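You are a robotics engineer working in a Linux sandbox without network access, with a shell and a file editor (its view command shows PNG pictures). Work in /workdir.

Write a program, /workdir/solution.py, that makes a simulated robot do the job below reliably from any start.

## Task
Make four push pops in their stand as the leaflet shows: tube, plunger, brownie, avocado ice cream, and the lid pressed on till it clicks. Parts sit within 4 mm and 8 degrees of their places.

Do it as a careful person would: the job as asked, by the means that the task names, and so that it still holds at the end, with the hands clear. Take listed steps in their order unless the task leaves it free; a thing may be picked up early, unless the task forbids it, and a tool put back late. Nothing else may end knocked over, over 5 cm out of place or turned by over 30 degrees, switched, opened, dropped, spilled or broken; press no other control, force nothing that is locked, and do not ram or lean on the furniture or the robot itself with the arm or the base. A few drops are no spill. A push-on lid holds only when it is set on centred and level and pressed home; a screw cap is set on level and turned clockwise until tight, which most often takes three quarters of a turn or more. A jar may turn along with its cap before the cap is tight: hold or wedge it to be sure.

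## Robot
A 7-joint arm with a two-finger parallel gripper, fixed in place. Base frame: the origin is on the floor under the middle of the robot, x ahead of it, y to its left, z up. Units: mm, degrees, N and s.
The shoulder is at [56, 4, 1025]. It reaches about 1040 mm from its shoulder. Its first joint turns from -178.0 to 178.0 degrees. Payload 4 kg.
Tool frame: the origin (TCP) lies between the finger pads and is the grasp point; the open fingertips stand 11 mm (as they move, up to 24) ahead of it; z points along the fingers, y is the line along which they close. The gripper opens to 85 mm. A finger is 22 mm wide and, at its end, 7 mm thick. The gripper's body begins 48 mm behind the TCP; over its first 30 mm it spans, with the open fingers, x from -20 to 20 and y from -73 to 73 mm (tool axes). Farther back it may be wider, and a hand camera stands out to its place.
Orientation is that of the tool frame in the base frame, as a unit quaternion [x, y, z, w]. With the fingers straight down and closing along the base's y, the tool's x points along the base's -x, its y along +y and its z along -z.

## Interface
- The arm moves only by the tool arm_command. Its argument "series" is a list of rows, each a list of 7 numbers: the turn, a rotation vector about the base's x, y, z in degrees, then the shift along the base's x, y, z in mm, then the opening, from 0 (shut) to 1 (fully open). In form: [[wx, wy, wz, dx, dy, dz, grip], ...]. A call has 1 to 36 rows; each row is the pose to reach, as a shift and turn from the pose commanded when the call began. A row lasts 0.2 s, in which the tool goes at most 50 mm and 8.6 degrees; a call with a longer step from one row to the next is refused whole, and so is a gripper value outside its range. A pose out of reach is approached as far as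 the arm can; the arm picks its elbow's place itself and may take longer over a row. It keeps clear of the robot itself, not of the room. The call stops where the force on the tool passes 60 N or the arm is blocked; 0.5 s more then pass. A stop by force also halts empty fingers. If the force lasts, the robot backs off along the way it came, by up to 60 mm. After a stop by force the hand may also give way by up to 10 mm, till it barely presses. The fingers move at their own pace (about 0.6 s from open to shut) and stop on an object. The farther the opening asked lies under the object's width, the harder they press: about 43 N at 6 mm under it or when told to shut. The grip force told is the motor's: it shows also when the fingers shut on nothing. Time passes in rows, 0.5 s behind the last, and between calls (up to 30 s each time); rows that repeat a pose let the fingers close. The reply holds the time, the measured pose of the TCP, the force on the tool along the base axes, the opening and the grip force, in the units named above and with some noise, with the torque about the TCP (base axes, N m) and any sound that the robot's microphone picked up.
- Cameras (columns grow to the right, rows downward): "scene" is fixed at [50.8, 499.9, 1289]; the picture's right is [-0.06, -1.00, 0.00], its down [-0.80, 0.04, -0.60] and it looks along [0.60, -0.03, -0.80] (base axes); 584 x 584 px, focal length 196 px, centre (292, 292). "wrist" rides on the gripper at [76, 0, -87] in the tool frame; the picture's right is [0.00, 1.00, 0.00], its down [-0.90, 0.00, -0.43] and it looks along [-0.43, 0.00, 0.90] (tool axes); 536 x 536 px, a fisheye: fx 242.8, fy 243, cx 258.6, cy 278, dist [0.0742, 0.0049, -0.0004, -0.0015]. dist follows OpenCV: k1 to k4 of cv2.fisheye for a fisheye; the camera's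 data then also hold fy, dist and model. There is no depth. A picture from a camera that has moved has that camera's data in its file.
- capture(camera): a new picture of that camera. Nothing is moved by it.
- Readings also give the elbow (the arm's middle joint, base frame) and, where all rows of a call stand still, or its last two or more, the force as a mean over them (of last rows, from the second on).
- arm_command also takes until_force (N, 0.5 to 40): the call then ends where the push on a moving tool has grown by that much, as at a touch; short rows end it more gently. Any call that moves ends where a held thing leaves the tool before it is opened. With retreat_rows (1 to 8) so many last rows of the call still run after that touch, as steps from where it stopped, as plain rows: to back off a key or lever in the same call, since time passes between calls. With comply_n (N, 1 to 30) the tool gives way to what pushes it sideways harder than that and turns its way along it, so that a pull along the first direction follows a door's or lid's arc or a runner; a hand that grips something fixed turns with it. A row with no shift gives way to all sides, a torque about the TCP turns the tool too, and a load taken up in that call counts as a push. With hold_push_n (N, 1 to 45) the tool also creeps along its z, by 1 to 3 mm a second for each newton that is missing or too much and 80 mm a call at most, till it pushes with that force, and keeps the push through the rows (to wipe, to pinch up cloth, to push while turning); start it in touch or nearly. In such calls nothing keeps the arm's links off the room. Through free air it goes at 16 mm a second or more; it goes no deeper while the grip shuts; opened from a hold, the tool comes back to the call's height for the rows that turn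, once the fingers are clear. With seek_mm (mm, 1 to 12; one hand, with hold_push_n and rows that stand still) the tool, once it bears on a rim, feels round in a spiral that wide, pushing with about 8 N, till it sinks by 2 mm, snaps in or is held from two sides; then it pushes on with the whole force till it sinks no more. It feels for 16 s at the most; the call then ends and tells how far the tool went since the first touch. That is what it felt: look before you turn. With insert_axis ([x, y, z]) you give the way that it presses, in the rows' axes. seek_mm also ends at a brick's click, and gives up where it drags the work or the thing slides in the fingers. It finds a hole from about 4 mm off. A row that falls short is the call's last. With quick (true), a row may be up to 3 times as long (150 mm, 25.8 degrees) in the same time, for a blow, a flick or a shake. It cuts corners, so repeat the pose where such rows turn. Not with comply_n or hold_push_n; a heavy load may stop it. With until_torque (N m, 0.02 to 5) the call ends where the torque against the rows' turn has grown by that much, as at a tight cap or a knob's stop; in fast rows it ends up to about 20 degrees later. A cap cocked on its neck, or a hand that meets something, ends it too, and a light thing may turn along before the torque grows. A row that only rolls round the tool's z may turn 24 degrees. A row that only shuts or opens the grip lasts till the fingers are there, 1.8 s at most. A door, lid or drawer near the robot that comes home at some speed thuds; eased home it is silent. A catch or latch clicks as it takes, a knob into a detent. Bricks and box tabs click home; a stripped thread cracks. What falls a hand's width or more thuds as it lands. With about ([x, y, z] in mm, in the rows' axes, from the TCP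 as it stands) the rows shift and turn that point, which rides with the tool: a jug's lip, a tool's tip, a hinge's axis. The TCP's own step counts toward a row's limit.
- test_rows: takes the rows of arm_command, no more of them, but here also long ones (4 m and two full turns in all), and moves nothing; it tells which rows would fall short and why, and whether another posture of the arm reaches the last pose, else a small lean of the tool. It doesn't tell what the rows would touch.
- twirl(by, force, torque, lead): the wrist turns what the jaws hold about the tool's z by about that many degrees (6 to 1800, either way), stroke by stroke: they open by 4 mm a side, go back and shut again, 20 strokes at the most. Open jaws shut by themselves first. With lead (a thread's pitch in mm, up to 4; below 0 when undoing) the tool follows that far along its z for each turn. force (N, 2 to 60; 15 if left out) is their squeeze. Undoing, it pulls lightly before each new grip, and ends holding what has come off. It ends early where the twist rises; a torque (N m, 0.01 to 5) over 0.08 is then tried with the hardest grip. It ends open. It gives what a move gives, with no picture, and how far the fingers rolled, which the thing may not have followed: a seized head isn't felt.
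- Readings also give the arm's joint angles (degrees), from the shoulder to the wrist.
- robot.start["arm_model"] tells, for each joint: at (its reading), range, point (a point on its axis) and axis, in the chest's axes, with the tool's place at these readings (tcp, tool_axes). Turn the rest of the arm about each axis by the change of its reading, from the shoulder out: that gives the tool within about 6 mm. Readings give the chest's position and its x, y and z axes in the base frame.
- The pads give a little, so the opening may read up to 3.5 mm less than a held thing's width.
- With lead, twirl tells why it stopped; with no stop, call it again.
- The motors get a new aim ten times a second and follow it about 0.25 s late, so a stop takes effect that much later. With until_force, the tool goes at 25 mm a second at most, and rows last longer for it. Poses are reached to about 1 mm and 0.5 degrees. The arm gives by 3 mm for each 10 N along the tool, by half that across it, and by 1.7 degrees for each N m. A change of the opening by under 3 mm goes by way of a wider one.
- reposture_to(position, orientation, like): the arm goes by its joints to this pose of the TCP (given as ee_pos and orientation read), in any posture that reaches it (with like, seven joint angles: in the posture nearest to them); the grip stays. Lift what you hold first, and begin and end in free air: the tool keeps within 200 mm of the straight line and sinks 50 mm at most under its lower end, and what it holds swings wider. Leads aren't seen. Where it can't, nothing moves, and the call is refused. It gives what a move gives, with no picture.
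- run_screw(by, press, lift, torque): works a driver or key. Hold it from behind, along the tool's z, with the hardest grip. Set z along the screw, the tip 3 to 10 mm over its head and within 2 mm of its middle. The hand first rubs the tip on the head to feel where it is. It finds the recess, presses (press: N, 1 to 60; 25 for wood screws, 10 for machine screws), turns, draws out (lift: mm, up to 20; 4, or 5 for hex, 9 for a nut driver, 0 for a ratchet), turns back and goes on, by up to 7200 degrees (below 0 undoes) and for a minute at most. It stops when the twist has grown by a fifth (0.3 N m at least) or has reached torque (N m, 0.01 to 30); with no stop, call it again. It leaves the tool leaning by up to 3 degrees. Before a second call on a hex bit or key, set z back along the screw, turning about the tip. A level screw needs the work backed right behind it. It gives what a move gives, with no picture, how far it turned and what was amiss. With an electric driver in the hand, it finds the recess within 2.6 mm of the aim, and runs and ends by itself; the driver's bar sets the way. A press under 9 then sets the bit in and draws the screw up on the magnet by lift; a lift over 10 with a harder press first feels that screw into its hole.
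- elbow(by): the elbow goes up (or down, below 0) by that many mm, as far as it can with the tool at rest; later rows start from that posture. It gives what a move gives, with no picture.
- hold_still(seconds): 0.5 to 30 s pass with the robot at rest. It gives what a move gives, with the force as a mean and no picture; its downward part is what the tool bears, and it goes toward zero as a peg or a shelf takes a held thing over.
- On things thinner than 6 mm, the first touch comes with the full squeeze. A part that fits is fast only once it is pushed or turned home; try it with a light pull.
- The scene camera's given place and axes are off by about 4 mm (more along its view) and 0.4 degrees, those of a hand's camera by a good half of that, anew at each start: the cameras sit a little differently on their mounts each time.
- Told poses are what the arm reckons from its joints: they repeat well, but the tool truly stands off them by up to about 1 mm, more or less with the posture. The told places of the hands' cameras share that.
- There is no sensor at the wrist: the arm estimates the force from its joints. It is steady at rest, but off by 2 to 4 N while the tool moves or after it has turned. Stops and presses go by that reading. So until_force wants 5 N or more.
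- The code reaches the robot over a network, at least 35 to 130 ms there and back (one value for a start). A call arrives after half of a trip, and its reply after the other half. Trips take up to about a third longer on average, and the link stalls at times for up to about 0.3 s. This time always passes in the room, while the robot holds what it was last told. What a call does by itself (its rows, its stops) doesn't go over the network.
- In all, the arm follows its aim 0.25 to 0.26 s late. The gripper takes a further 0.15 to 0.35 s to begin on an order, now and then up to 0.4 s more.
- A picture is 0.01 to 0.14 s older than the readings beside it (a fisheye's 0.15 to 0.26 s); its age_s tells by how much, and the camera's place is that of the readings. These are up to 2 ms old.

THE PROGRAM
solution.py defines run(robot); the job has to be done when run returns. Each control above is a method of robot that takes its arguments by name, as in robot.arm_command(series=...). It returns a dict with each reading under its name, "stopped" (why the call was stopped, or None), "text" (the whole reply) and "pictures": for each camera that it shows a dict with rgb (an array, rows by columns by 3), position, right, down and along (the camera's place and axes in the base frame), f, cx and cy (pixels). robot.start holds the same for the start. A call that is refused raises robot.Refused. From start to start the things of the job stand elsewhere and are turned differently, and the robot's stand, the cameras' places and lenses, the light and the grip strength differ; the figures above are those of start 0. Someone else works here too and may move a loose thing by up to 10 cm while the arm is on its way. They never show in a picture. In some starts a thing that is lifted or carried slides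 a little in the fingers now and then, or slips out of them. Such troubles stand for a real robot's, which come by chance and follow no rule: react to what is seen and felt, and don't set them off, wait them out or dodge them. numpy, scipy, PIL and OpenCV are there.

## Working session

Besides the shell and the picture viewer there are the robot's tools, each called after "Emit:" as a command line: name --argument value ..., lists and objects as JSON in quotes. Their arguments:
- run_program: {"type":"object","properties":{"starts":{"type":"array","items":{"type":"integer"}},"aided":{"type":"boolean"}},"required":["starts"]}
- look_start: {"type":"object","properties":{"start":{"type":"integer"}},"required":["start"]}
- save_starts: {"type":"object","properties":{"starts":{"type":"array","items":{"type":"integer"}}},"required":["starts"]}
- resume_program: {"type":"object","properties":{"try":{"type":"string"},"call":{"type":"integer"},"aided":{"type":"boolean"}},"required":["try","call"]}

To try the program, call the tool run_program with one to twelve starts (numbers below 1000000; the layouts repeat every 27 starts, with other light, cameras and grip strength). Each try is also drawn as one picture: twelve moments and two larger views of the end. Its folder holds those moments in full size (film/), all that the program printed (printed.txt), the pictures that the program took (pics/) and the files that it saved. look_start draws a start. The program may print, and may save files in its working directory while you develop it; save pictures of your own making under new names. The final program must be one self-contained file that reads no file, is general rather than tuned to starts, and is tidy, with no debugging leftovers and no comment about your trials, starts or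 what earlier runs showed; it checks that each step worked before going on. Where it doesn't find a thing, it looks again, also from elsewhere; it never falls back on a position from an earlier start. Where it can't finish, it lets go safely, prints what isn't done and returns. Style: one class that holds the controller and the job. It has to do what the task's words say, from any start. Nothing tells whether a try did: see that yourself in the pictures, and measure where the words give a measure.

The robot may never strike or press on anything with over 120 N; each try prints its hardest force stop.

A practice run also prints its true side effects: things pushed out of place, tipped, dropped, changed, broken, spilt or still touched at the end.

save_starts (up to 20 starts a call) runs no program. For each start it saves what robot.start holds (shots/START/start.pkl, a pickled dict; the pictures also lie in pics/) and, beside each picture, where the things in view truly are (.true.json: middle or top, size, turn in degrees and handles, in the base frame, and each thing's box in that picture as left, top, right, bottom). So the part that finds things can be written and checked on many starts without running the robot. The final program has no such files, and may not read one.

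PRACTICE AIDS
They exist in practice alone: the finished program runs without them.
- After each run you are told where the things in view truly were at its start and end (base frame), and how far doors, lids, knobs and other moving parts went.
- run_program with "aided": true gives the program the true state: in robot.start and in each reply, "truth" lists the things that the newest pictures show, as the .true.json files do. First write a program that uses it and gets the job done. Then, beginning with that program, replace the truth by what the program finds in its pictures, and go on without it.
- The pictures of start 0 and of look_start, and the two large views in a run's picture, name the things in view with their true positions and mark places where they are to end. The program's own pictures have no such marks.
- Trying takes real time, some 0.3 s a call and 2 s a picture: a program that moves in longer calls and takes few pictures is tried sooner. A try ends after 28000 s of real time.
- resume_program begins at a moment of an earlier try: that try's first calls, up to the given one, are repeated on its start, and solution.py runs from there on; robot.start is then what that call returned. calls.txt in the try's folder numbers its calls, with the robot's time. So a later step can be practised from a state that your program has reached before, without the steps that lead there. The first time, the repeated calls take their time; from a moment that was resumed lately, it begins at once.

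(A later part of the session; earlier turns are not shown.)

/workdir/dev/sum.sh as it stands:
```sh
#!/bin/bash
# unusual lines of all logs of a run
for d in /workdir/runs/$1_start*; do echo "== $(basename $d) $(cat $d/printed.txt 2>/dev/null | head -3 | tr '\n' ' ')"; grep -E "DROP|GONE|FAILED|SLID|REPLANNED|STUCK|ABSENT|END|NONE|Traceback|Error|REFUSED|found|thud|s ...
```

Emit:
run_program --starts '[50,51,52,53,32,33,34,35,36,37]' --aided true

```text
start 50: the program ran to its end; ended at 1202 s after 856 calls; force stops 0; side effects: none; picture: runs/021_start50/film.png
truly, at the start (base frame, mm): push pop stand middle [420.0, -184.0, 786.0], turned -89.0 degrees; push pop tube middle [224.0, -4.0, 777.0], turned 45.0 degrees; plunger middle [226.0, -94.0, 752.0], turned -75.0 degrees; brownie round middle [266.0, -500.0, 755.0], turned -154.0 degrees; avocado ice cream round middle [613.0, -476.0, 755.0], turned 53.0 degrees; push pop tube middle [311.0, -4.0, 777.0], turned -33.0 degrees; plunger middle [261.0, -239.0, 776.0], turned 47.0 degrees; brownie round middle [353.0, -444.0, 755.0], turned -90.0 degrees; avocado ice cream round middle [335.0, -590.0, 755.0], turned 162.0 degrees; push pop tube middle [413.0, 35.0, 777.0], turned -80.0 degrees; plunger middle [520.0, -349.0, 752.0], turned -91.0 degrees; brownie round middle [525.0, -262.0, 751.0], turned -107.0 degrees; avocado ice cream round middle [242.0, -589.0, 755.0], turned -97.0 degrees; push pop tube middle [519.0, -8.0, 777.0], turned -100.0 degrees; plunger middle [326.0, -324.0, 753.0], turned -5.0 degrees; brownie round middle [501.0, -444.0, 755.0], turned -90.0 degrees
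truly, at the end (base frame, mm): push pop stand middle [420.0, -184.0, 786.0], turned -89.0 degrees; plunger middle [420.0, -145.0, 797.0], turned 11.0 degrees; brownie round middle [421.0, -145.0, 844.0], turned -146.0 degrees; push pop tube middle [422.0, -222.0, 855.0], turned -71.0 degrees; avocado ice cream round middle [415.0, -70.0, 870.0], turned 166.0 degrees; push pop tube middle [417.0, -70.0, 855.0], turned -78.0 degrees; avocado ice cream round middle [421.0, -146.0, 870.0], turned -104.0 degrees; push pop tube middle [420.0, -146.0, 855.0], turned -99.0 degrees; brownie round middle [418.0, -70.0, 844.0], turned -78.0 degrees; push pop lid middle [424.0, -297.0, 890.0], turned -63.0 degrees; push pop lid middle [420.0, -146.0, 890.0], turned -97.0 degrees; push pop lid middle [417.0, -70.0, 890.0], turned -95.0 degrees; push pop lid middle [422.0, -222.0, 890.0], turned -57.0 degrees; plunger rack middle [290.0, -199.0, 760.0], turned -92.0 degrees; chilled steel tray middle [390.0, -482.0, 744.0], turned -90.0 degrees; push pop leaflet middle [696.0, -199.0, 873.0], turned -96.0 degrees

start 51: the program ran to its end; ended at 1224 s after 891 calls; force stops 0; side effects: none; picture: runs/021_start51/film.png
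truly, at the start (base frame, mm): push pop stand middle [378.0, 378.0, 786.0], turned -45.0 degrees; push pop tube middle [80.0, 400.0, 777.0], turned 168.0 degrees; plunger middle [213.0, 407.0, 752.0], turned 143.0 degrees; brownie round middle [371.0, 120.0, 751.0], turned -48.0 degrees; avocado ice cream round middle [483.0, 417.0, 755.0], turned 168.0 degrees; push pop tube middle [168.0, 478.0, 777.0], turned 174.0 degrees; plunger middle [134.0, 317.0, 752.0], turned -36.0 degrees; brownie round middle [530.0, 188.0, 755.0], turned 13.0 degrees; avocado ice cream round middle [463.0, 147.0, 759.0], turned 80.0 degrees; push pop tube middle [237.0, 557.0, 777.0], turned 42.0 degrees; plunger middle [254.0, 229.0, 770.0], turned 153.0 degrees; brownie round middle [412.0, 222.0, 751.0], turned 49.0 degrees; avocado ice cream round middle [598.0, 274.0, 759.0], turned -163.0 degrees; push pop tube middle [385.0, 525.0, 777.0], turned -129.0 degrees; plunger middle [346.0, 191.0, 780.0], turned -45.0 degrees; brownie round middle [653.0, 106.0, 751.0], turned 1.0 degrees
truly, at the end (base frame, mm): push pop stand middle [378.0, 378.0, 786.0], turned -45.0 degrees; push pop tube middle [458.0, 297.0, 855.0], turned 169.0 degrees; brownie round middle [352.0, 404.0, 844.0], turned -49.0 degrees; push pop tube middle [405.0, 352.0, 855.0], turned 169.0 degrees; plunger middle [351.0, 405.0, 797.0], turned -72.0 degrees; brownie round middle [405.0, 352.0, 844.0], turned 10.0 degrees; avocado ice cream round middle [351.0, 404.0, 870.0], turned 71.0 degrees; push pop tube middle [352.0, 405.0, 855.0], turned 42.0 degrees; plunger middle [405.0, 351.0, 797.0], turned 143.0 degrees; avocado ice cream round middle [298.0, 459.0, 870.0], turned -170.0 degrees; push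 pop tube middle [298.0, 459.0, 855.0], turned -128.0 degrees; brownie round middle [297.0, 459.0, 844.0], turned 1.0 degrees; push pop lid middle [405.0, 352.0, 890.0], turned -45.0 degrees; push pop lid middle [352.0, 405.0, 890.0], turned -6.0 degrees; push pop lid middle [298.0, 459.0, 890.0], turned -49.0 degrees; push pop lid middle [458.0, 297.0, 890.0], turned 109.0 degrees

start 52: the program ran to its end; ended at 1241 s after 785 calls; force stops 0; side effects: none; picture: runs/021_start52/film.png
truly, at the start (base frame, mm): push pop stand middle [467.0, 152.0, 786.0], turned -91.0 degrees; push pop tube middle [302.0, 371.0, 777.0], turned 160.0 degrees; plunger middle [293.0, 17.0, 753.0], turned -122.0 degrees; brownie round middle [257.0, -78.0, 751.0], turned -139.0 degrees; avocado ice cream round middle [317.0, -161.0, 759.0], turned -176.0 degrees; push pop tube middle [399.0, 367.0, 777.0], turned -102.0 degrees; plunger middle [363.0, 203.0, 780.0], turned -88.0 degrees; brownie round middle [306.0, -245.0, 751.0], turned 105.0 degrees; avocado ice cream round middle [549.0, -81.0, 759.0], turned 9.0 degrees; push pop tube middle [577.0, 307.0, 777.0], turned -80.0 degrees; plunger middle [574.0, 142.0, 753.0], turned 80.0 degrees; brownie round middle [586.0, 19.0, 751.0], turned 126.0 degrees; avocado ice cream round middle [735.0, -143.0, 755.0], turned 124.0 degrees; push pop tube middle [588.0, 379.0, 777.0], turned -97.0 degrees; plunger middle [240.0, 184.0, 747.0], turned 122.0 degrees; brownie round middle [465.0, -163.0, 755.0], turned -17.0 degrees
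truly, at the end (base frame, mm): push pop stand middle [467.0, 152.0, 786.0], turned -91.0 degrees; push pop tube middle [467.0, 38.0, 855.0], turned 158.0 degrees; plunger middle [464.0, 30.0, 858.0], turned -19.0 degrees; brownie round middle [257.0, -78.0, 751.0], turned -139.0 degrees; avocado ice cream round middle [317.0, -161.0, 759.0], turned -176.0 degrees; push pop tube middle [468.0, 191.0, 855.0], turned -95.0 degrees; plunger middle [467.0, 190.0, 797.0], turned -100.0 degrees; brownie round middle [306.0, -245.0, 751.0], turned 105.0 degrees; avocado ice cream round middle [549.0, -81.0, 759.0], turned 9.0 degrees; push pop tube middle [469.0, 266.0, 855.0], turned -80.0 degrees; plunger middle [467.0, 114.0, 797.0], turned 60.0 degrees; brownie round middle [586.0, 19.0, 751.0], turned 126.0 degrees; avocado ice cream round middle [735.0, -143.0, 755.0], turned 124.0 degrees; push pop tube middle [467.0, 115.0, 855.0], turned -97.0 degrees; plunger middle [468.0, 266.0, 797.0], turned 109.0 degrees; brownie round middle [465.0, -163.0, 755.0], turned -17.0 degrees
CRASH

start 53: the program ran to its end; ended at 1253 s after 883 calls; force stops 0; side effects: none; picture: runs/021_start53/film.png
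truly, at the start (base frame, mm): push pop stand middle [520.0, 308.0, 786.0], turned -45.0 degrees; push pop tube middle [260.0, 331.0, 777.0], turned -71.0 degrees; plunger middle [424.0, 286.0, 752.0], turned -58.0 degrees; brownie round middle [582.0, 25.0, 755.0], turned -45.0 degrees; avocado ice cream round middle [568.0, -58.0, 755.0], turned 40.0 degrees; push pop tube middle [461.0, 701.0, 777.0], turned -44.0 degrees; plunger middle [383.0, 117.0, 753.0], turned -102.0 degrees; brownie round middle [711.0, 148.0, 755.0], turned 10.0 degrees; avocado ice cream round middle [688.0, 23.0, 759.0], turned -45.0 degrees; push pop tube middle [525.0, 442.0, 777.0], turned -137.0 degrees; plunger middle [458.0, 45.0, 752.0], turned -115.0 degrees; brownie round middle [888.0, 200.0, 751.0], turned -110.0 degrees; avocado ice cream round middle [760.0, 0.0, 755.0], turned 52.0 degrees; push pop tube middle [578.0, 390.0, 777.0], turned -20.0 degrees; plunger middle [567.0, 141.0, 752.0], turned -125.0 degrees; brownie round middle [535.0, 75.0, 751.0], turned 162.0 degrees
truly, at the end (base frame, mm): push pop stand middle [520.0, 308.0, 786.0], turned -45.0 degrees; push pop tube middle [547.0, 281.0, 855.0], turned -72.0 degrees; plunger middle [493.0, 335.0, 797.0], turned -116.0 degrees; brownie round middle [492.0, 335.0, 844.0], turned -54.0 degrees; push pop tube middle [600.0, 226.0, 855.0], turned -20.0 degrees; avocado ice cream round middle [492.0, 334.0, 870.0], turned -54.0 degrees; push pop tube middle [440.0, 389.0, 855.0], turned -138.0 degrees; avocado ice cream round middle [439.0, 388.0, 870.0], turned 58.0 degrees; push pop tube middle [493.0, 335.0, 855.0], turned -20.0 degrees; push pop lid middle [440.0, 389.0, 890.0], turned 51.0 degrees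; push pop lid middle [600.0, 226.0, 890.0], turned -44.0 degrees; push pop lid middle [547.0, 281.0, 890.0], turned -45.0 degrees; push pop lid middle [493.0, 335.0, 890.0], turned 11.0 degrees; plunger rack middle [410.0, 198.0, 760.0], turned -45.0 degrees; chilled steel tray middle [687.0, 76.0, 744.0], turned -45.0 degrees; push pop leaflet middle [745.0, 448.0, 873.0], turned -48.0 degrees

start 32: the program ran to its end; ended at 1101 s after 771 calls; force stops 0; side effects: none; picture: runs/021_start32/film.png
truly, at the start (base frame, mm): push pop stand middle [520.0, 308.0, 786.0], turned -45.0 degrees; push pop tube middle [241.0, 317.0, 777.0], turned -23.0 degrees; plunger middle [322.0, 285.0, 780.0], turned -46.0 degrees; brownie round middle [627.0, 56.0, 755.0], turned 100.0 degrees; avocado ice cream round middle [516.0, 180.0, 755.0], turned 42.0 degrees; push pop tube middle [470.0, 632.0, 777.0], turned 32.0 degrees; plunger middle [372.0, 232.0, 780.0], turned -46.0 degrees; brownie round middle [855.0, 257.0, 751.0], turned -164.0 degrees; avocado ice cream round middle [706.0, 134.0, 759.0], turned 66.0 degrees; push pop tube middle [347.0, 463.0, 777.0], turned -97.0 degrees; plunger middle [382.0, 165.0, 770.0], turned -72.0 degrees; brownie round middle [563.0, -56.0, 751.0], turned 48.0 degrees; avocado ice cream round middle [667.0, -101.0, 755.0], turned 110.0 degrees; push pop tube middle [524.0, 436.0, 777.0], turned 58.0 degrees; plunger middle [344.0, 352.0, 752.0], turned 59.0 degrees; brownie round middle [882.0, 150.0, 751.0], turned 144.0 degrees
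truly, at the end (base frame, mm): push pop stand middle [520.0, 308.0, 786.0], turned -45.0 degrees; push pop tube middle [547.0, 281.0, 855.0], turned -23.0 degrees; brownie round middle [602.0, 228.0, 844.0], turned 103.0 degrees; push pop tube middle [601.0, 227.0, 855.0], turned 18.0 degrees; brownie round middle [440.0, 388.0, 844.0], turned -162.0 degrees; avocado ice cream round middle [601.0, 227.0, 870.0], turned 62.0 degrees; push pop tube middle [493.0, 335.0, 855.0], turned -98.0 degrees; plunger middle [547.0, 281.0, 797.0], turned -76.0 degrees; brownie round middle [548.0, 282.0, 844.0], turned 51.0 degrees; avocado ice cream round middle [439.0, 388.0, 870.0], turned 116.0 degrees; push pop tube middle [440.0, 388.0, 855.0], turned 59.0 degrees; brownie round middle [494.0, 334.0, 844.0], turned 145.0 degrees; avocado ice cream round middle [492.0, 336.0, 870.0], turned -164.0 degrees; push pop lid middle [601.0, 227.0, 890.0], turned -147.0 degrees; push pop lid middle [547.0, 281.0, 890.0], turned -42.0 degrees; push pop lid middle [493.0, 335.0, 890.0], turned -45.0 degrees

start 33: the program ran to its end; ended at 1175 s after 847 calls; force stops 0; side effects: none; picture: runs/021_start33/film.png
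truly, at the start (base frame, mm): push pop stand middle [574.0, 421.0, 786.0], turned 139.0 degrees; push pop tube middle [286.0, 291.0, 777.0], turned 148.0 degrees; plunger middle [521.0, 225.0, 752.0], turned -136.0 degrees; brownie round middle [872.0, 308.0, 751.0], turned 50.0 degrees; avocado ice cream round middle [838.0, 125.0, 755.0], turned 10.0 degrees; push pop tube middle [414.0, 436.0, 777.0], turned 142.0 degrees; plunger middle [198.0, 378.0, 751.0], turned 140.0 degrees; brownie round middle [564.0, 285.0, 751.0], turned 67.0 degrees; avocado ice cream round middle [653.0, 61.0, 759.0], turned -156.0 degrees; push pop tube middle [480.0, 339.0, 777.0], turned 0.0 degrees; plunger middle [366.0, 247.0, 752.0], turned 27.0 degrees; brownie round middle [656.0, 181.0, 755.0], turned 18.0 degrees; avocado ice cream round middle [594.0, 124.0, 759.0], turned -32.0 degrees; push pop tube middle [376.0, 598.0, 777.0], turned 178.0 degrees; plunger middle [462.0, 161.0, 753.0], turned 35.0 degrees; brownie round middle [764.0, 206.0, 755.0], turned -136.0 degrees
truly, at the end (base frame, mm): push pop stand middle [574.0, 421.0, 786.0], turned 139.0 degrees; push pop tube middle [660.0, 346.0, 855.0], turned 149.0 degrees; plunger middle [547.0, 447.0, 797.0], turned -130.0 degrees; brownie round middle [489.0, 496.0, 844.0], turned 59.0 degrees; avocado ice cream round middle [487.0, 497.0, 870.0], turned 12.0 degrees; push pop tube middle [488.0, 497.0, 855.0], turned 143.0 degrees; brownie round middle [603.0, 396.0, 844.0], turned 77.0 degrees; avocado ice cream round middle [546.0, 447.0, 870.0], turned -155.0 degrees; push pop tube middle [546.0, 447.0, 855.0], turned -1.0 degrees; brownie round middle [545.0, 447.0, 844.0], turned -9.0 degrees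; push pop tube middle [603.0, 397.0, 855.0], turned 177.0 degrees; push pop lid middle [603.0, 397.0, 890.0], turned -39.0 degrees; push pop lid middle [546.0, 447.0, 890.0], turned -46.0 degrees; push pop lid middle [488.0, 497.0, 890.0], turned 148.0 degrees; push pop lid middle [660.0, 346.0, 890.0], turned 148.0 degrees; plunger rack middle [410.0, 269.0, 760.0], turned -45.0 degrees

start 34: the program ran to its end; ended at 1293 s after 875 calls; force stops 0; side effects: none; picture: runs/021_start34/film.png
truly, at the start (base frame, mm): push pop stand middle [378.0, -378.0, 786.0], turned -135.0 degrees; push pop tube middle [425.0, -104.0, 777.0], turned 76.0 degrees; plunger middle [252.0, -167.0, 752.0], turned -22.0 degrees; brownie round middle [50.0, -473.0, 755.0], turned -24.0 degrees; avocado ice cream round middle [57.0, -607.0, 755.0], turned -97.0 degrees; push pop tube middle [469.0, -168.0, 777.0], turned -129.0 degrees; plunger middle [491.0, -423.0, 752.0], turned 118.0 degrees; brownie round middle [148.0, -493.0, 755.0], turned -135.0 degrees; avocado ice cream round middle [389.0, -512.0, 755.0], turned -150.0 degrees; push pop tube middle [520.0, -217.0, 777.0], turned -133.0 degrees; plunger middle [373.0, -258.0, 752.0], turned 137.0 degrees; brownie round middle [311.0, -679.0, 751.0], turned -115.0 degrees; avocado ice cream round middle [156.0, -712.0, 755.0], turned 131.0 degrees; push pop tube middle [582.0, -315.0, 777.0], turned -49.0 degrees; plunger middle [198.0, -390.0, 753.0], turned -79.0 degrees; brownie round middle [291.0, -757.0, 751.0], turned 61.0 degrees
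truly, at the end (base frame, mm): push pop stand middle [378.0, -378.0, 786.0], turned -135.0 degrees; push pop tube middle [298.0, -458.0, 855.0], turned 76.0 degrees; brownie round middle [404.0, -352.0, 844.0], turned -3.0 degrees; avocado ice cream round middle [405.0, -353.0, 870.0], turned -104.0 degrees; push pop tube middle [405.0, -352.0, 855.0], turned -136.0 degrees; brownie round middle [299.0, -459.0, 844.0], turned -135.0 degrees; avocado ice cream round middle [298.0, -458.0, 870.0], turned -157.0 degrees; push pop tube middle [352.0, -405.0, 855.0], turned -134.0 degrees; plunger middle [405.0, -352.0, 797.0], turned -175.0 degrees; brownie round middle [352.0, -404.0, 844.0], turned -119.0 degrees; avocado ice cream round middle [458.0, -296.0, 870.0], turned 132.0 degrees; push pop tube middle [459.0, -297.0, 855.0], turned -50.0 degrees; brownie round middle [460.0, -296.0, 844.0], turned 41.0 degrees; push pop lid middle [298.0, -458.0, 890.0], turned -153.0 degrees; push pop lid middle [405.0, -352.0, 890.0], turned -131.0 degrees; push pop lid middle [459.0, -297.0, 890.0], turned -135.0 degrees

start 35: the program ran to its end; ended at 1285 s after 878 calls; force stops 0; side effects: none; picture: runs/021_start35/film.png
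truly, at the start (base frame, mm): push pop stand middle [435.0, -200.0, 786.0], turned -90.0 degrees; push pop tube middle [325.0, 24.0, 777.0], turned -96.0 degrees; plunger middle [249.0, -37.0, 752.0], turned -65.0 degrees; brownie round middle [212.0, -268.0, 751.0], turned -76.0 degrees; avocado ice cream round middle [490.0, -535.0, 759.0], turned -142.0 degrees; push pop tube middle [506.0, 17.0, 777.0], turned 142.0 degrees; plunger middle [232.0, -142.0, 752.0], turned -153.0 degrees; brownie round middle [341.0, -458.0, 755.0], turned -33.0 degrees; avocado ice cream round middle [262.0, -433.0, 759.0], turned 175.0 degrees; push pop tube middle [420.0, 31.0, 777.0], turned 76.0 degrees; plunger middle [340.0, -135.0, 759.0], turned 93.0 degrees; brownie round middle [472.0, -428.0, 755.0], turned 3.0 degrees; avocado ice cream round middle [297.0, -591.0, 755.0], turned -136.0 degrees; push pop tube middle [539.0, -103.0, 777.0], turned 1.0 degrees; plunger middle [273.0, -339.0, 776.0], turned -171.0 degrees; brownie round middle [401.0, -591.0, 751.0], turned -135.0 degrees
truly, at the end (base frame, mm): push pop stand middle [435.0, -200.0, 786.0], turned -90.0 degrees; push pop tube middle [436.0, -314.0, 855.0], turned -126.0 degrees; plunger middle [435.0, -163.0, 797.0], turned -150.0 degrees; push pop tube middle [436.0, -238.0, 855.0], turned 142.0 degrees; avocado ice cream round middle [437.0, -86.0, 870.0], turned 175.0 degrees; push pop tube middle [436.0, -86.0, 855.0], turned 75.0 degrees; brownie round middle [435.0, -163.0, 844.0], turned 7.0 degrees; avocado ice cream round middle [435.0, -163.0, 870.0], turned -137.0 degrees; push pop tube middle [435.0, -163.0, 855.0], turned 2.0 degrees; brownie round middle [437.0, -86.0, 844.0],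 turned -135.0 degrees; push pop lid middle [436.0, -314.0, 890.0], turned -51.0 degrees; push pop lid middle [436.0, -238.0, 890.0], turned -69.0 degrees; push pop lid middle [436.0, -86.0, 890.0], turned -84.0 degrees; push pop lid middle [435.0, -163.0, 890.0], turned -10.0 degrees; plunger rack middle [280.0, -200.0, 760.0], turned -90.0 degrees; chilled steel tray middle [390.0, -482.0, 744.0], turned -90.0 degrees

start 36: the program ran to its end; ended at 1317 s after 891 calls; force stops 0; side effects: none; picture: runs/021_start36/film.png
truly, at the start (base frame, mm): push pop stand middle [449.0, 378.0, 786.0], turned -45.0 degrees; push pop tube middle [139.0, 405.0, 777.0], turned 47.0 degrees; plunger middle [210.0, 311.0, 753.0], turned -148.0 degrees; brownie round middle [719.0, 185.0, 755.0], turned -147.0 degrees; avocado ice cream round middle [500.0, 80.0, 759.0], turned -97.0 degrees; push pop tube middle [215.0, 465.0, 777.0], turned -74.0 degrees; plunger middle [317.0, 366.0, 753.0], turned 68.0 degrees; brownie round middle [278.0, 238.0, 751.0], turned -72.0 degrees; avocado ice cream round middle [663.0, 106.0, 759.0], turned -139.0 degrees; push pop tube middle [276.0, 535.0, 777.0], turned -19.0 degrees; plunger middle [404.0, 143.0, 753.0], turned 90.0 degrees; brownie round middle [569.0, 138.0, 755.0], turned 87.0 degrees; avocado ice cream round middle [627.0, 1.0, 755.0], turned -113.0 degrees; push pop tube middle [330.0, 591.0, 777.0], turned -38.0 degrees; plunger middle [457.0, 230.0, 753.0], turned -137.0 degrees; brownie round middle [500.0, 485.0, 751.0], turned -6.0 degrees
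truly, at the end (base frame, mm): push pop stand middle [449.0, 378.0, 786.0], turned -45.0 degrees; push pop tube middle [530.0, 298.0, 855.0], turned 47.0 degrees; plunger middle [422.0, 406.0, 797.0], turned -126.0 degrees; brownie round middle [369.0, 460.0, 844.0], turned -153.0 degrees; push pop tube middle [476.0, 351.0, 855.0], turned -74.0 degrees; plunger middle [477.0, 351.0, 797.0], turned -131.0 degrees; brownie round middle [476.0, 351.0, 844.0], turned -67.0 degrees; push pop tube middle [369.0, 459.0, 855.0], turned -20.0 degrees; avocado ice cream round middle [369.0, 459.0, 870.0], turned -122.0 degrees; push pop tube middle [422.0, 406.0, 855.0], turned -39.0 degrees; brownie round middle [423.0, 406.0, 844.0], turned -18.0 degrees; avocado ice cream round middle [423.0, 405.0, 870.0], turned -150.0 degrees; push pop lid middle [476.0, 351.0, 890.0], turned -47.0 degrees; push pop lid middle [422.0, 406.0, 890.0], turned -49.0 degrees; push pop lid middle [369.0, 459.0, 890.0], turned -44.0 degrees; push pop lid middle [530.0, 298.0, 890.0], turned -51.0 degrees

start 37: the program ran to its end; ended at 1186 s after 847 calls; force stops 0; side effects: none; picture: runs/021_start37/film.png
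truly, at the start (base frame, mm): push pop stand middle [585.0, 0.0, 786.0], turned -90.0 degrees; push pop tube middle [395.0, 208.0, 777.0], turned -177.0 degrees; plunger middle [385.0, 109.0, 753.0], turned -180.0 degrees; brownie round middle [349.0, -347.0, 751.0], turned 98.0 degrees; avocado ice cream round middle [456.0, -330.0, 759.0], turned 110.0 degrees; push pop tube middle [474.0, 219.0, 777.0], turned -3.0 degrees; plunger middle [430.0, 37.0, 780.0], turned -90.0 degrees; brownie round middle [496.0, -178.0, 751.0], turned 115.0 degrees; avocado ice cream round middle [572.0, -390.0, 755.0], turned -105.0 degrees; push pop tube middle [566.0, 236.0, 777.0], turned -73.0 degrees; plunger middle [400.0, -146.0, 753.0], turned -112.0 degrees; brownie round middle [749.0, -346.0, 751.0], turned 170.0 degrees; avocado ice cream round middle [621.0, -240.0, 759.0], turned -65.0 degrees; push pop tube middle [675.0, 229.0, 777.0], turned -62.0 degrees; plunger middle [701.0, -100.0, 752.0], turned -48.0 degrees; brownie round middle [520.0, -285.0, 755.0], turned 4.0 degrees
truly, at the end (base frame, mm): push pop stand middle [585.0, 0.0, 786.0], turned -90.0 degrees; push pop tube middle [586.0, -114.0, 855.0], turned -177.0 degrees; brownie round middle [585.0, -36.0, 844.0], turned 87.0 degrees; push pop tube middle [585.0, -37.0, 855.0], turned -2.0 degrees; plunger middle [586.0, 39.0, 797.0], turned -84.0 degrees; brownie round middle [586.0, 38.0, 844.0], turned 118.0 degrees; avocado ice cream round middle [584.0, 114.0, 870.0], turned -99.0 degrees; push pop tube middle [585.0, 115.0, 855.0], turned -74.0 degrees; plunger middle [585.0, -37.0, 797.0], turned -129.0 degrees; brownie round middle [584.0, 115.0, 844.0], turned 170.0 degrees; push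 pop tube middle [586.0, 39.0, 855.0], turned -61.0 degrees; avocado ice cream round middle [585.0, 38.0, 870.0], turned -84.0 degrees; push pop lid middle [585.0, -37.0, 890.0], turned -92.0 degrees; push pop lid middle [585.0, 115.0, 890.0], turned -90.0 degrees; push pop lid middle [586.0, 39.0, 890.0], turned -90.0 degrees; push pop lid middle [586.0, -114.0, 890.0], turned -83.0 degrees
```

```bash
cd /workdir && dev/sum.sh 021 150 | grep -v "found" | awk '/^==/{n=0} {n++; if(n<14 || /END/) print}'; echo; tail -22 runs/021_start52/log.txt | cut -c1-170
```

```text
== 021_start32 
PLAN #280 plunger [-83.2 126.3 761.8] -> [-90.  210.  763.1] cost 1.8 lean -122.3 w 9+14 tilt 15 6s
END [5, 5, 5, 5] calls 771 t 1100.8 real 1607 MB 348
== 021_start33 
PLAN #250 plunger [-178.9  -60.1  761.6] -> [-190.   230.   763.1] cost 1.9 lean -123.6 w 9+14 tilt 16 8s
PLAN #321 plunger [-280.5   13.1  761.6] -> [-190.   230.   763.1] cost 1.8 lean 129.4 w 9+14 tilt 14 8s
END [5, 5, 5, 5] calls 847 t 1174.9 real 1670 MB 348
== 021_start34 
PLAN #218 plunger [-91.5 111.7 761.5] -> [ 60.  230.  763.1] cost 1.9 lean 167.7 w 9+14 tilt 17 9s
PLAN #297 plunger [-229.3   30.8  761.7] -> [ 60.  230.  763.1] cost 1.5 lean 70.0 w 7+14 tilt 9 5s
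PLAN #373 plunger [-136.7 -160.6  761.6] -> [ 60.  230.  763.1] cost 2.4 lean 132.8 w 9+14 tilt 21 9s
END [5, 5, 5, 5] calls 875 t 1293.3 real 1837 MB 350
== 021_start35 
  GONE #49 tube [103.7  95.6 777. ] [1.0, -0.03, 0.39] z 812 
  pick #67 FAILED corr [ 0.2 -0.8 -0. ] w 85.2
PLAN #230 plunger [-218.9   83.2  761.5] -> [ 80.  230.  763.3] cost 2.1 lean -129.9 w 9+14 tilt 17 6s
PLAN #302 plunger [-213.9  151.1  761.3] -> [ 80.  230.  763.3] cost 2.0 lean -134.5 w 9+14 tilt 26 5s
PLAN #376 plunger [-63.4  66.4 761.6] -> [ 80.  230.  763.3] cost 1.5 lean -85.0 w 7+14 tilt 0 5s
  #768 arm_command ['heard: snap', "stopped in row 8: the force on the tool changed by as much as was asked; the commanded pose now lies on the row's 
END [5, 5, 5, 5] calls 878 t 1285.2 real 1850 MB 349
== 021_start36 
  pick #187 FAILED corr [ 0.6 -0.6 -0.4] w 56.8
  pick #191 FAILED corr [-0.4  0.9 -0. ] w 84.8
PLAN #228 plunger [-98.  -79.9 761.5] -> [-50.  230.  763.3] cost 1.9 lean 123.8 w 9+14 tilt 16 9s
PLAN #306 plunger [-210.   150.7  761.6] -> [-140.   220.   763.1] cost 1.9 lean -129.7 w 9+14 tilt 18 9s
PLAN #381 plunger [-90.2  56.3 761.8] -> [-140.   220.   763.1] cost 1.9 lean 107.2 w 9+14 tilt 21 8s
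  pick #384 FAILED corr [-2.7 -3.8 -0. ] w 84.8
PLAN #384 plunger [-94.7  55.5 761.8] -> [-140.   220.   763.1] cost 1.9 lean 107.3 w 9+14 tilt 21 9s
  #811 arm_command ['heard: snap', "stopped in row 8: the force on the tool changed by as much as was asked; the commanded pose now lies on the row's 
END [5, 5, 5, 5] calls 891 t 1317.3 real 1896 MB 350
== 021_start37 
PLAN #243 plunger [-213.6 -134.8  761.6] -> [ 40.  230.  763.1] cost 1.4 lean -75.0 w 43+14 tilt 1 4s
PLAN #317 plunger [  94.7 -122.6  761.6] -> [ 40.  230.  763.1] cost 1.3 lean -70.0 w 7+14 tilt 5 4s
  GONE #467 brownie [ 163.3 -347.2  751. ] [1.0, 0.0, 0.0] z 772 
  pick #485 FAILED corr [-0.  -0.5 -0. ] w 85.3
END [5, 5, 5, 5] calls 847 t 1186.0 real 1785 MB 351
== 021_start50 
  #134 arm_command ["stopped in row 5: the force on the tool changed by as much as was asked; the commanded pose now lies on the row's line, as far al
PLAN #262 plunger [  65.3 -168.4  761.8] -> [130.  190.  763.2] cost 1.3 lean -75.0 w 7+14 tilt 1 6s
PLAN #340 plunger [-221.3   89.4  761.6] -> [120.   90.  763.2] cost 1.7 lean -105.0 w 43+14 tilt 31 9s
  GONE #500 brownie [-163.5 -313.1  755.1] [1.0, -0.07, 0.05] z 777 
  pick #518 FAILED corr [-1.7 -0.1  0.1] w 85.2
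  #780 arm_command ['heard: snap', "stopped in row 8: the force on the tool changed by as much as was asked; the commanded pose now lies on the row's 
END [5, 5, 5, 5] calls 856 t 1201.5 real 1814 MB 349
== 021_start51 
  GONE #117 tube [-78.1 217.8 777. ] [1.0, 0.06, 0.81] z 812 
  pick #135 FAILED corr [ 0.3 -0.1 -0. ] w 85.3
PLAN #269 plunger [-66.6 143.2 761.3] -> [130.  200.  763.3] cost 1.3 lean -75.0 w 7+14 tilt 7 5s
PLAN #343 plunger [-246.2  125.4  761.2] -> [130.  200.  763.3] cost 1.3 lean -80.0 w 7+14 tilt 5 5s
  held #499 SLID [-0.   0.4  4.5] lean -0.2 [0.7, 0.77, 0.84] z 967.1 b[  0.9  -0.1 967. ]/0 p[  0.2   0.6 797. ]/0 t[  0.9  -0.1 855. ]/0
  NOTE pressed True
  #759 arm_command ["stopped in row 8: the force on the tool changed by as much as was asked; the commanded pose now lies on the row's line, as far al
  held #762 SLID [-0.3 -0.1  0.6] lean 14.9 [0.81, 0.77, 0.93] z 904.6 b[  0.5   0.1 844. ]/0 p[  0.5   1.5 797. ]/0 a[  1.2   0.8 870. ]/0 t[  1.2   
  lower #762 FAILED [-0.6 -0.6 19.2] [0.0, 0.1, -0.6]
END [5, 5, 5, 5] calls 891 t 1224.3 real 1829 MB 348
== 021_start52 CRASH 
  held #92 SLID [-0.2  0.  -6.7] lean -0.9 [0.72, 0.63, 1.44] z 936.9 t[  0.4  -0.4 937. ]/0
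  bring #95 REPLANNED w 49.2
  held #276 SLID [-0.4 -0.2 -2.9] lean 0.6 [0.76, 0.56, 0.81] z 973.4 p[  3.9  -3.2 943. ]/2 t[  1.9  -1.2 855. ]/0
PLAN #296 plunger [-198.7 -121.6  761.5] -> [120.   70.  763.2] cost 1.5 lean -90.0 w 7+14 tilt 16 4s
  held #353 SLID [ 2.4  0.1 -0.1] lean 0.2 [0.77, 0.64, 0.9] z 972.5 t[ -0.   -3.2 855. ]/0 p[ -1.   -7.2 937. ]/3
  seat #375 plunger 0 STUCK [  0.1   0.7 889.4] tilt 14 sc 0.67 t[ -0.6   0.1 855. ]/0 p[ -0.5  -7.9 858. ]/15
  #386 arm_command ['stopped in row 1: the held thing left the tool; the commanded pose is now the measured one'] z 921.9 F [0.1, -0.8, 0.3] w 28.1
  seat #453 plunger 0 STUCK [ -0.9   0.2 889.7] tilt 14 sc 0.66 t[ -1.6  -0.9 855. ]/0 p[ -2.5  -8.9 858. ]/15
  pick #453 FAILED corr [-0.  -0.1 -0. ] w 84.8
  #464 arm_command ['stopped in row 1: the held thing left the tool; the commanded pose is now the measured one'] z 919.8 F [-0.6, 0.8, -0.6] w 28.8
  seat #545 plunger 0 STUCK [ -0.7   0.4 889.8] tilt 15 sc 0.67 t[ -1.6  -0.9 855. ]/0 p[ -2.5  -7.9 858. ]/15
  pick #545 FAILED corr [-0.4 -0.1 -0.1] w 84.8
END [1, 2, 2, 2] calls 785 t 1240.8 real 1625 MB 359
== 021_start53 
  GONE #190 plunger [-241.5 -113.8  761.6] [0.68, 0.27, 1.04] z 772 p[ 11.7 -27.8 752. ]/74
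  pick #208 FAILED corr [-0.6  1.8 -0.4] w 85.1
  held #227 SLID [1.5 0.6 5.4] lean -0.5 [0.77, 0.67, 0.85] z 967.8 t[ -0.2   1.8 855. ]/0 p[  0.5  -0.3 937. ]/1
PLAN #284 plunger [ -92.  -121.7  761.6] -> [ 30.  230.  763.2] cost 1.7 lean -85.0 w 7+14 tilt 13 6s
  held #300 SLID [-1.9  0.6 -1.7] lean 0.1 [0.16, 0.67, 0.5] z 840.0 p[ -1.    0.7 830. ]/75
PLAN #357 plunger [-113.4   58.   761.7] -> [ 30.  230.  763.3] cost 1.4 lean 60.0 w 7+14 tilt 15 5s
  #515 arm_command ['stopped in row 2: the held thing left the tool; the commanded pose is now the measured one'] z 813.6 F [0.1, 1.3, 5.1] w 29.3
  pick #531 FAILED corr [ 0.5 -0.3  0. ] w 84.7
END [5, 5, 5, 5] calls 883 t 1252.6 real 1865 MB 349

    try: m.work()
         ~~~~~~^^
  File "solution.py", line 1717, in work
    self.assemble()
    ~~~~~~~~~~~~~^^
  File "solution.py", line 1707, in assemble
    plan = self.next_plan(kind, sockets) or (self.make_room(kind) if surveys else None)
           ~~~~~~~~~~~~~~^^^^^^^^^^^^^^^
  File "solution.py", line 1764, in next_plan
    p = super().next_plan(kind, sockets)
  File "solution.py", line 1684, in next_plan
    plan = self.best_move([part], kind, sockets)
  File "solution.py", line 1673, in best_move
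    detour = self.detour(part, places)
  File "solution.py", line 1389, in detour
    plan = self.pair(picks, puts, 2 * (best.cost - cost) if best else np.inf)
  File "solution.py", line 1293, in pair
    totals = picks.cost.min(1) + puts.cost.min(1) + length(puts.part.centre - picks.part.centre) / 2000
             ~~~~~~~~~~~~~~~~~~^~~~~~~~~~~~~~~~~~
ValueError: operands could not be broadcast together with shapes (72,) (6,) 

END [1, 2, 2, 2] calls 785 t 1240.8 real 1625 MB 359
```

```bash
cd /workdir && awk '/PLAN #296/{p=1} p' runs/021_start52/log.txt | grep -v "shift\|sit #" | head -60 | cut -c1-200
```

```text
PLAN #296 plunger [-198.7 -121.6  761.5] -> [120.   70.  763.2] cost 1.5 lean -90.0 w 7+14 tilt 16 4s
  grip #308 w 7.2 [ 0.1  0.  -0.1]
  pick #309 True corr [-0.1 -0.8 -0. ] w 7.2
  carry #310 low 34 top 106 dj 0.0 j3 -13.2 0.2s
  held #312  [0.7 0.1 1.9] lean 0.1 [0.18, 0.6, 0.48] z 836.0 p[ -0.4  -1.8 830. ]/75
  held #316  [-0.5  0.1 -0.7] lean 0.0 [0.16, 0.62, 0.52] z 783.4 p[ -0.5  -1.1 777. ]/75
  centre [ 0.1 -0.6  4.8] 2 [ 0.1 -0.   0.2]
  lower #319 True [-0.2  0.5 -1.2] [2.6, -0.3, 0.5]
STOCK #337 4 missing [0, 0, 0, 0, 0] min score 0.6
    found plunger [124.5  72.9 761.8] tilt 76 sc 0.60 p[ -1.3  29.4 752. ]/74
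PLAN #337 plunger [124.5  72.9 761.8] -> 0 cost 1.4 lean -20.0 w 43+14 tilt 56 1s
  grip #349 w 41.6 [ 0.2  0.  -0.1]
  pick #350 True corr [-0.5 -1.4 -0. ] w 41.6
  carry #351 low 24 top 12 dj 1.0 j3 -0.5 0.1s
  held #353 SLID [ 2.4  0.1 -0.1] lean 0.2 [0.77, 0.64, 0.9] z 972.5 t[ -0.   -3.2 855. ]/0 p[ -1.   -7.2 937. ]/3
  held #357  [-0.4 -0.1  0.6] lean 0.4 [0.78, 0.53, 0.96] z 917.0 t[ -0.1  -0.2 855. ]/0 p[ -0.   -6.2 882. ]/3
  centre [-0.  -0.5  4.3] 1 [-0.1  0.1 -0.3]
  centre [-0.2 -0.1  0.1] 0 [-0.2 -0.1  0.1]
  lower #359 True [-0.5  0.4  0.1] [0.2, 1.6, 1.1]
  seat #375 plunger 0 STUCK [  0.1   0.7 889.4] tilt 14 sc 0.67 t[ -0.6   0.1 855. ]/0 p[ -0.5  -7.9 858. ]/15
PLAN #375 plunger [   0.1 -113.3  889.4] -> 0 cost 0.2 lean 15.0 w 40+9 tilt 1 0s
  #386 arm_command ['stopped in row 1: the held thing left the tool; the commanded pose is now the measured one'] z 921.9 F [0.1, -0.8, 0.3] w 28.1
  grip #388 w 48.8 None
STOCK #405 4 missing [0, 1, 0, 0, 0] min score 1
STOCK #441 12 missing [0, 1, 0, 0, 0] min score 0.61
  seat #453 plunger 0 STUCK [ -0.9   0.2 889.7] tilt 14 sc 0.66 t[ -1.6  -0.9 855. ]/0 p[ -2.5  -8.9 858. ]/15
  pick #453 FAILED corr [-0.  -0.1 -0. ] w 84.8
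PLAN #453 plunger [  -0.9 -113.8  889.7] -> 0 cost 0.1 lean -15.0 w 41+9 tilt 1 0s
  #464 arm_command ['stopped in row 1: the held thing left the tool; the commanded pose is now the measured one'] z 919.8 F [-0.6, 0.8, -0.6] w 28.8
  grip #466 w 50.0 None
STOCK #483 4 missing [0, 1, 0, 0, 0] min score 1
STOCK #521 12 missing [0, 1, 0, 0, 0] min score 0.34
    found plunger [208.7 540.  761.4] tilt 109 sc 0.34 
STOCK #533 4 missing [0, 1, 0, 0, 0] min score 0.43
    found plunger [204.  534.7 761.7] tilt 104 sc 0.43 
STOCK #533 12 missing [0, 1, 0, 0, 0] min score 1
  seat #545 plunger 0 STUCK [ -0.7   0.4 889.8] tilt 15 sc 0.67 t[ -1.6  -0.9 855. ]/0 p[ -2.5  -7.9 858. ]/15
  pick #545 FAILED corr [-0.4 -0.1 -0.1] w 84.8
PLAN #545 plunger [  -0.7 -113.6  889.8] -> 0 cost 1.5 lean -15.0 w 41+9 tilt 0 0s
  grip #558 w 50.0 None
STOCK #575 4 missing [0, 1, 0, 0, 0] min score 1
STOCK #613 12 missing [0, 1, 0, 0, 0] min score 0.62
  seat #625 plunger 0 STUCK [  0.5   0.5 889.2] tilt 15 sc 0.66 t[ -0.6  -0.9 855. ]/0 p[ -3.5  -8.  858. ]/16
  pick #625 FAILED corr [-0.5 -0.1 -0.1] w 85.2
PLAN #625 plunger [   0.5 -113.5  889.2] -> 0 cost 0.0 lean 15.0 w 39+9 tilt 0 0s
  grip #638 w 49.2 None
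STOCK #655 4 missing [0, 1, 0, 0, 0] min score 1
STOCK #693 12 missing [0, 1, 0, 0, 0] min score 0.65
  seat #705 plunger 0 STUCK [  0.6   0.9 888.9] tilt 16 sc 0.67 t[ -0.6   0.1 855. ]/0 p[ -3.5  -8.  858. ]/17
  pick #705 FAILED corr [-0.6 -0.1 -0. ] w 85.2
PLAN #705 plunger [   0.6 -113.1  888.9] -> 0 cost 3.3 lean -15.0 w 39+9 tilt 2 0s
  grip #718 w 48.4 None
STOCK #735 4 missing [0, 1, 0, 0, 0] min score 1
STOCK #773 12 missing [0, 1, 0, 0, 0] min score 0.63
  seat #785 plunger 0 STUCK [  1.    0.6 888.6] tilt 17 sc 0.66 t[  0.4  -0.9 855. ]/0 p[ -2.5  -8.9 858. ]/18
  pick #785 FAILED corr [-0.5  0.3 -0.1] w 85.2
Traceback (most recent call last):
  File "solution.py", line 1817, in run
    try: m.work()
         ~~~~~~^^
```

```bash
cd /workdir && cat src/20_arm.py | sed -n 60,144p; cat dev/off.py; cat dev/exp4.py
```

```text
             for side in (-1, 1) for share, y in ((-1, inner), (-1, outer), (0, outer), (1, outer), (1, inner))]
    balls += [(0, 0, z, 46) for z in range(-115, -260, -28)]
    balls += [(x, 0, -96, 25) for x in (45, 62, 80)]
    balls += [(-38, y, z, 21) for y in (-14, 14) for z in (-88, -104)]
    balls += [(60, y, -149, 25) for y in (-30, 0, 30)]
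    return np.array(balls + [(0, 0, -280, 72), (0, 0, -310, 84)], float)


def part_balls(part):
    return np.insert(outer_points(part), 3, 4, axis=1)


def clearance(position, axes, balls, obstacles):
    """The least gap between balls that ride with the tool and the obstacles, for a stack of tool poses."""
    points = position[:, None] + balls[:, :3] @ np.swapaxes(axes, 1, 2)
    radii = np.broadcast_to(balls[:, 3], points.shape[:2])
    gaps = np.full(radii.shape, 50.0)
    for solid in obstacles:
        half = solid.half
        reach = np.abs(solid.axes) @ half if len(half) == 3 else half[0] + np.abs(solid.axis) * half[1]
        if np.all(np.abs(position - solid.centre).min(0) < reach + 400):
            near = points[..., 2] - radii < solid.centre[2] + reach[2] + 15
            gaps[near] = np.minimum(gaps[near], distance(points[near], [solid]) - radii[near])
    return gaps.min(1)


def lowest_tip(position, axes, width):
    """The height of the lowest corner of the fingertips."""
    return (position[..., 2] + fingertip(width) * axes[..., 2, 2]
            - 11 * np.abs(axes[..., 2, 0]) - width / 2 * np.abs(axes[..., 2, 1]))


def lifted(pose, height):
    return pose[0] + height * UP, pose[1]


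def raised(pose, height):
    """A tool pose lifted without moving it along the line on which the fingers close."""
    closing = pose[1][..., 1]
    return pose[0] + height * unit(UP - closing[..., 2:] * closing), pose[1]


def carried(part, pose):
    """A part given in the tool's frame, in the base frame."""
    return Record(kind=part.kind, centre=pose[0] + pose[1] @ part.centre, axis=pose[1] @ part.axis)


def in_tool(part, pose):
    return Record(kind=part.kind, centre=(part.centre - pose[0]) @ pose[1], axis=part.axis @ pose[1])


def matched(pose, held, part):
    """The tool pose nearest to this one that brings the held part to where the other part is."""
    axes = turn(swing(pose[1] @ held.axis, part.axis)) @ pose[1]
    return part.centre - axes @ held.centre, axes


def grips(part, hold):
    """A part's width, and tool poses that hold it so: a row for each grip, turned round the part's axis."""
    if hold == "foot":
        return grips(Record(kind=part.kind, centre=part.centre, axis=-part.axis), "rim")
    low, high, radius = SHAPES[part.kind][hold == "stick"]
    lean, yaw = np.meshgrid([-90.0, 90.0] * 3 if hold == "faces" else LEANS,
                            np.arange(0, 360, 7.5) + bearing(part.axis), indexing="ij")
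    hinge = [1, 0, 0] if hold == "faces" else [0, 1, 0]
    axes = turn(swing(UP, unit(part.axis + 1e-6))) @ fingers_down(yaw) @ turn(lean[..., None] * hinge)
    width, aside, level, depth = 2 * radius, 0 * lean, 0 * lean, 6
    if hold == "faces":
        width, aside, depth = high - low + 1, aside + np.repeat([0, -7, 7], 2)[:, None], -7
    elif hold == "stick":
        level = level - 25
    else:
        aside = np.clip(lean / 9, -5, 5)
        over_corner = 6 * np.cos(np.radians(lean)) + (11 - np.abs(aside)) * np.abs(np.sin(np.radians(lean)))
        level = FINGER_LEVELS[part.kind] + np.maximum(over_corner, 6)
    pinch = np.stack([-aside, 0 * lean, 0 * lean + fingertip(width) - depth], -1)
    return width, part.centre + level[..., None] * part.axis - (axes @ pinch[..., None])[..., 0], axes


def present_grip(part, held, width):
    """Like grips(), but for the one lean at which a part is already held."""
    axes = turn(np.arange(0, 360, 7.5)[None, :, None] * part.axis) @ turn(swing(held.axis + 1e-6, part.axis))
    return width, part.centre - axes @ held.centre, axes


import common as C, glob, pickle, time, sys
from common import grid, save, loadpic, standframe
from sol import *
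import sol
np.set_printoptions(precision=2,suppress=True,linewidth=160)
SURV=(0,1,2,3,4,5,6,8,13,15,22,23)
class Off(PushPopMaker):
    def view_of(m,p,pose=None):
        if p.get('model')=='fisheye':
            m.axes=np.array([p[k] for k in('right','down','along')]).T@m.camera_axes; m.position=p['position']-m.axes@m.camera_place
            if pose: m.position,m.axes,m.width=pose
        return super().view_of(p)
def maker(s): return Off(Record(start=C.start(s)))
def pics(s): return [loadpic(f) for f in sorted(glob.glob(f'/workdir/runs/008_start{s}/pics/*wrist.png'))[1:]]
def truth(s): return pickle.load(open(f'/workdir/runs/008_start{s}/truth.pkl','rb'))
def rgb(view):
    l,w,g=cv2.split(view.tone); G=l+2*g/3; m=l-g/3
    return np.clip(np.exp(np.dstack([m+w/2,G,m-w/2]))-10,0,255).astype(np.uint8)
def prepared(s):
    m=maker(s); m.sight_stand([m.view_of(p) for p in m.robot.start['pictures'].values()])
    V=[m.view_of(p) for p in pics(s)]; m.find_stand(V[:1])
    for v in V: m.situate(v)
    m.calibrate(V); return m,V
def crop(view,centre,rad,pts=(),size=300,cols=((255,0,0),(0,0,255),(0,255,0),(255,255,0))):
    c=project(view,centre); r=rad*243/np.linalg.norm(centre-view.eye); k=size/(2*r)
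    M=np.float32([[k,0,size/2-k*c[0]],[0,k,size/2-k*c[1]]]); im=cv2.warpAffine(rgb(view),M,(size,size),flags=cv2.INTER_CUBIC)
    for P,col in zip(pts,cols):
        for p in project(view,P).reshape(-1,2): cv2.circle(im,tuple(np.int32((M@[*p,1])*8)),9,col,-1,cv2.LINE_AA,3)
    return im
def topview(m,V,z=748,step=2):
    import warnings; warnings.simplefilter('ignore')
    G=level_grid(m.stand.centre,m.stand.yaw,(-330,400),(-520,600),step)[::-1,::-1]+z*UP; st=[]
    for v in V:
        px=project(v,G); im=sample(v.rgb,px); im[sample(v.depth,px)<1]=np.nan; st.append(im)
    im=np.ascontiguousarray(np.nan_to_num(np.nanmedian(st,0)).astype(np.uint8))
    def px(P):
        d=(P-G[0,0])@turn(m.stand.yaw*UP); return np.int32(-d[...,1::-1]/step*8)
    for name,ss in m.fixtures.items():
        for b in ss:
            if len(b.half)==2: cv2.circle(im,px(b.centre),int(b.half[0]/step*8),(255,255,255),1,16,3); continue
            c=np.array([(-1,-1,1),(-1,1,1),(1,1,1),(1,-1,1)] if name!='leaflet' else [(-1,-1,-.97),(-1,1,-.97),(-1,1,1),(-1,-1,1)])
            cv2.polylines(im,[px(b.centre+(c*b.half)@b.axes.T)],True,(0,0,255),1,16,3)
    cv2.line(im,px((m.table.centre-m.table.axes@m.table.half)),px((m.table.centre-m.table.axes@m.table.half)+1000*m.table.axes[:,1]),(0,0,255),1,16,3)
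    for p in m.loose:
        for lo,hi,r in SHAPES[p.kind]:
            for l in (lo,hi): cv2.polylines(im,[px(circle(p.centre+l*p.axis,p.axis,r,20)[0])],True,{'tube':(0,255,255),'plunger':(255,0,0)}.get(p.kind,(255,0,255)),1,16,3)
            cv2.line(im,px(p.centre+lo*p.axis),px(p.centre+hi*p.axis),(255,0,0),1,16,3)
    return im
def shape_pts(v,p,n=40):
    P,T,se=[c[0] for c in outline(p.kind,p.centre[None],p.axis[None],v.eye,n)]; return P[se&in_sight(v,P,project(v,P))]
def near_views(V,c,n): return sorted([v for v in V if in_sight(v,c[None],project(v,c[None]))[0]],key=lambda v:np.linalg.norm(v.eye-c))[:n]
def why(m,p,hold='rim',play=7,n=3):
    w,pos,ax=grips(p,hold); tilt=angle(ax[...,2],-UP); roll=90-angle(ax[...,1],UP)
    J=posture(pos-m.shoulder,ax,0.); room=np.minimum(*(joint_room(posture(pos+h*UP-m.shoulder,ax,0.)) for h in(0,HOVER)))
    ok=(tilt<81)&(abs(roll)<35); b=np.vstack([hand_balls(w+play),hand_balls(w)[:10]])
    G={k:clearance(pos[ok],ax[ok],b,v) for k,v in {**m.fixtures,'parts':[s for q in m.parts() if q is not p for s in rods(q)]}.items()}
    G['floor']=np.where((pos[ok][:,2:]+ax[ok][:,2]@b[:,:3].T-b[:,3]).min(1)-740>1.9,50,-30); geo=np.array(list(G.values())).min(0); G['room']=room[ok]
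    for i in np.argsort(-geo)[:n]: print(f"  {hold} tilt {tilt[ok][i]:.0f} cam {wrap(tool_yaw(ax[ok][i])-m.stand.yaw):.0f}",{k:round(float(v[i]),1) for k,v in G.items() if v[i]<8},J[ok][i].round())
def load(run,state=None):
    "maker in the last (or given) saved state of a run, and a function call no -> view"
    d=glob.glob(f'/workdir/runs/{run}')[0]; s=int(d.split('start')[-1]); m=maker(s if s<32 else s%27)
    vars(m).update(pickle.load(open(sorted(glob.glob(d+'/state*.pkl'))[-1] if state is None else f'{d}/state{state:04d}.pkl','rb'))); P=pickle.load(open(d+'/poses.pkl','rb'))
    K=sorted(k for k in P if k); F=sorted(glob.glob(d+'/pics/*wrist.png'),key=lambda f:int(f.split('/')[-1].split('_')[0]))[-len(K):]
    m.T=pickle.load(open(d+'/truth.pkl','rb')); m.uv=lambda p:((p-m.stand.centre)@turn(m.stand.yaw*UP)).round(0)
    def view(no): v=m.view_of(loadpic(F[K.index(no)]),P[no]); v.no=no; return v
    return m,view,sorted(k for k in P if k)

def run(robot):
    m = Dev(Spy(robot)); t = time.time()
    try:
        vars(m).update(pickle.load(open('/workdir/runs/014_start0/state0039.pkl', 'rb')))
        m.set_opening(0)
        p = m.spot(-60, 0, 830); h = m.hub(p, m.stand.yaw); m.travel(h); m.move((p, h[1]))
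        m.move((m.spot(-25, 0, 830), h[1]), step=3, until_force=30); log(m.uv(m.position), m.reply['wrist_force'])
        m.move((p, h[1])); m.withdraw(); m.look()
    except Exception: log(traceback.format_exc()); print('CRASH')
    finish(m, t)
```

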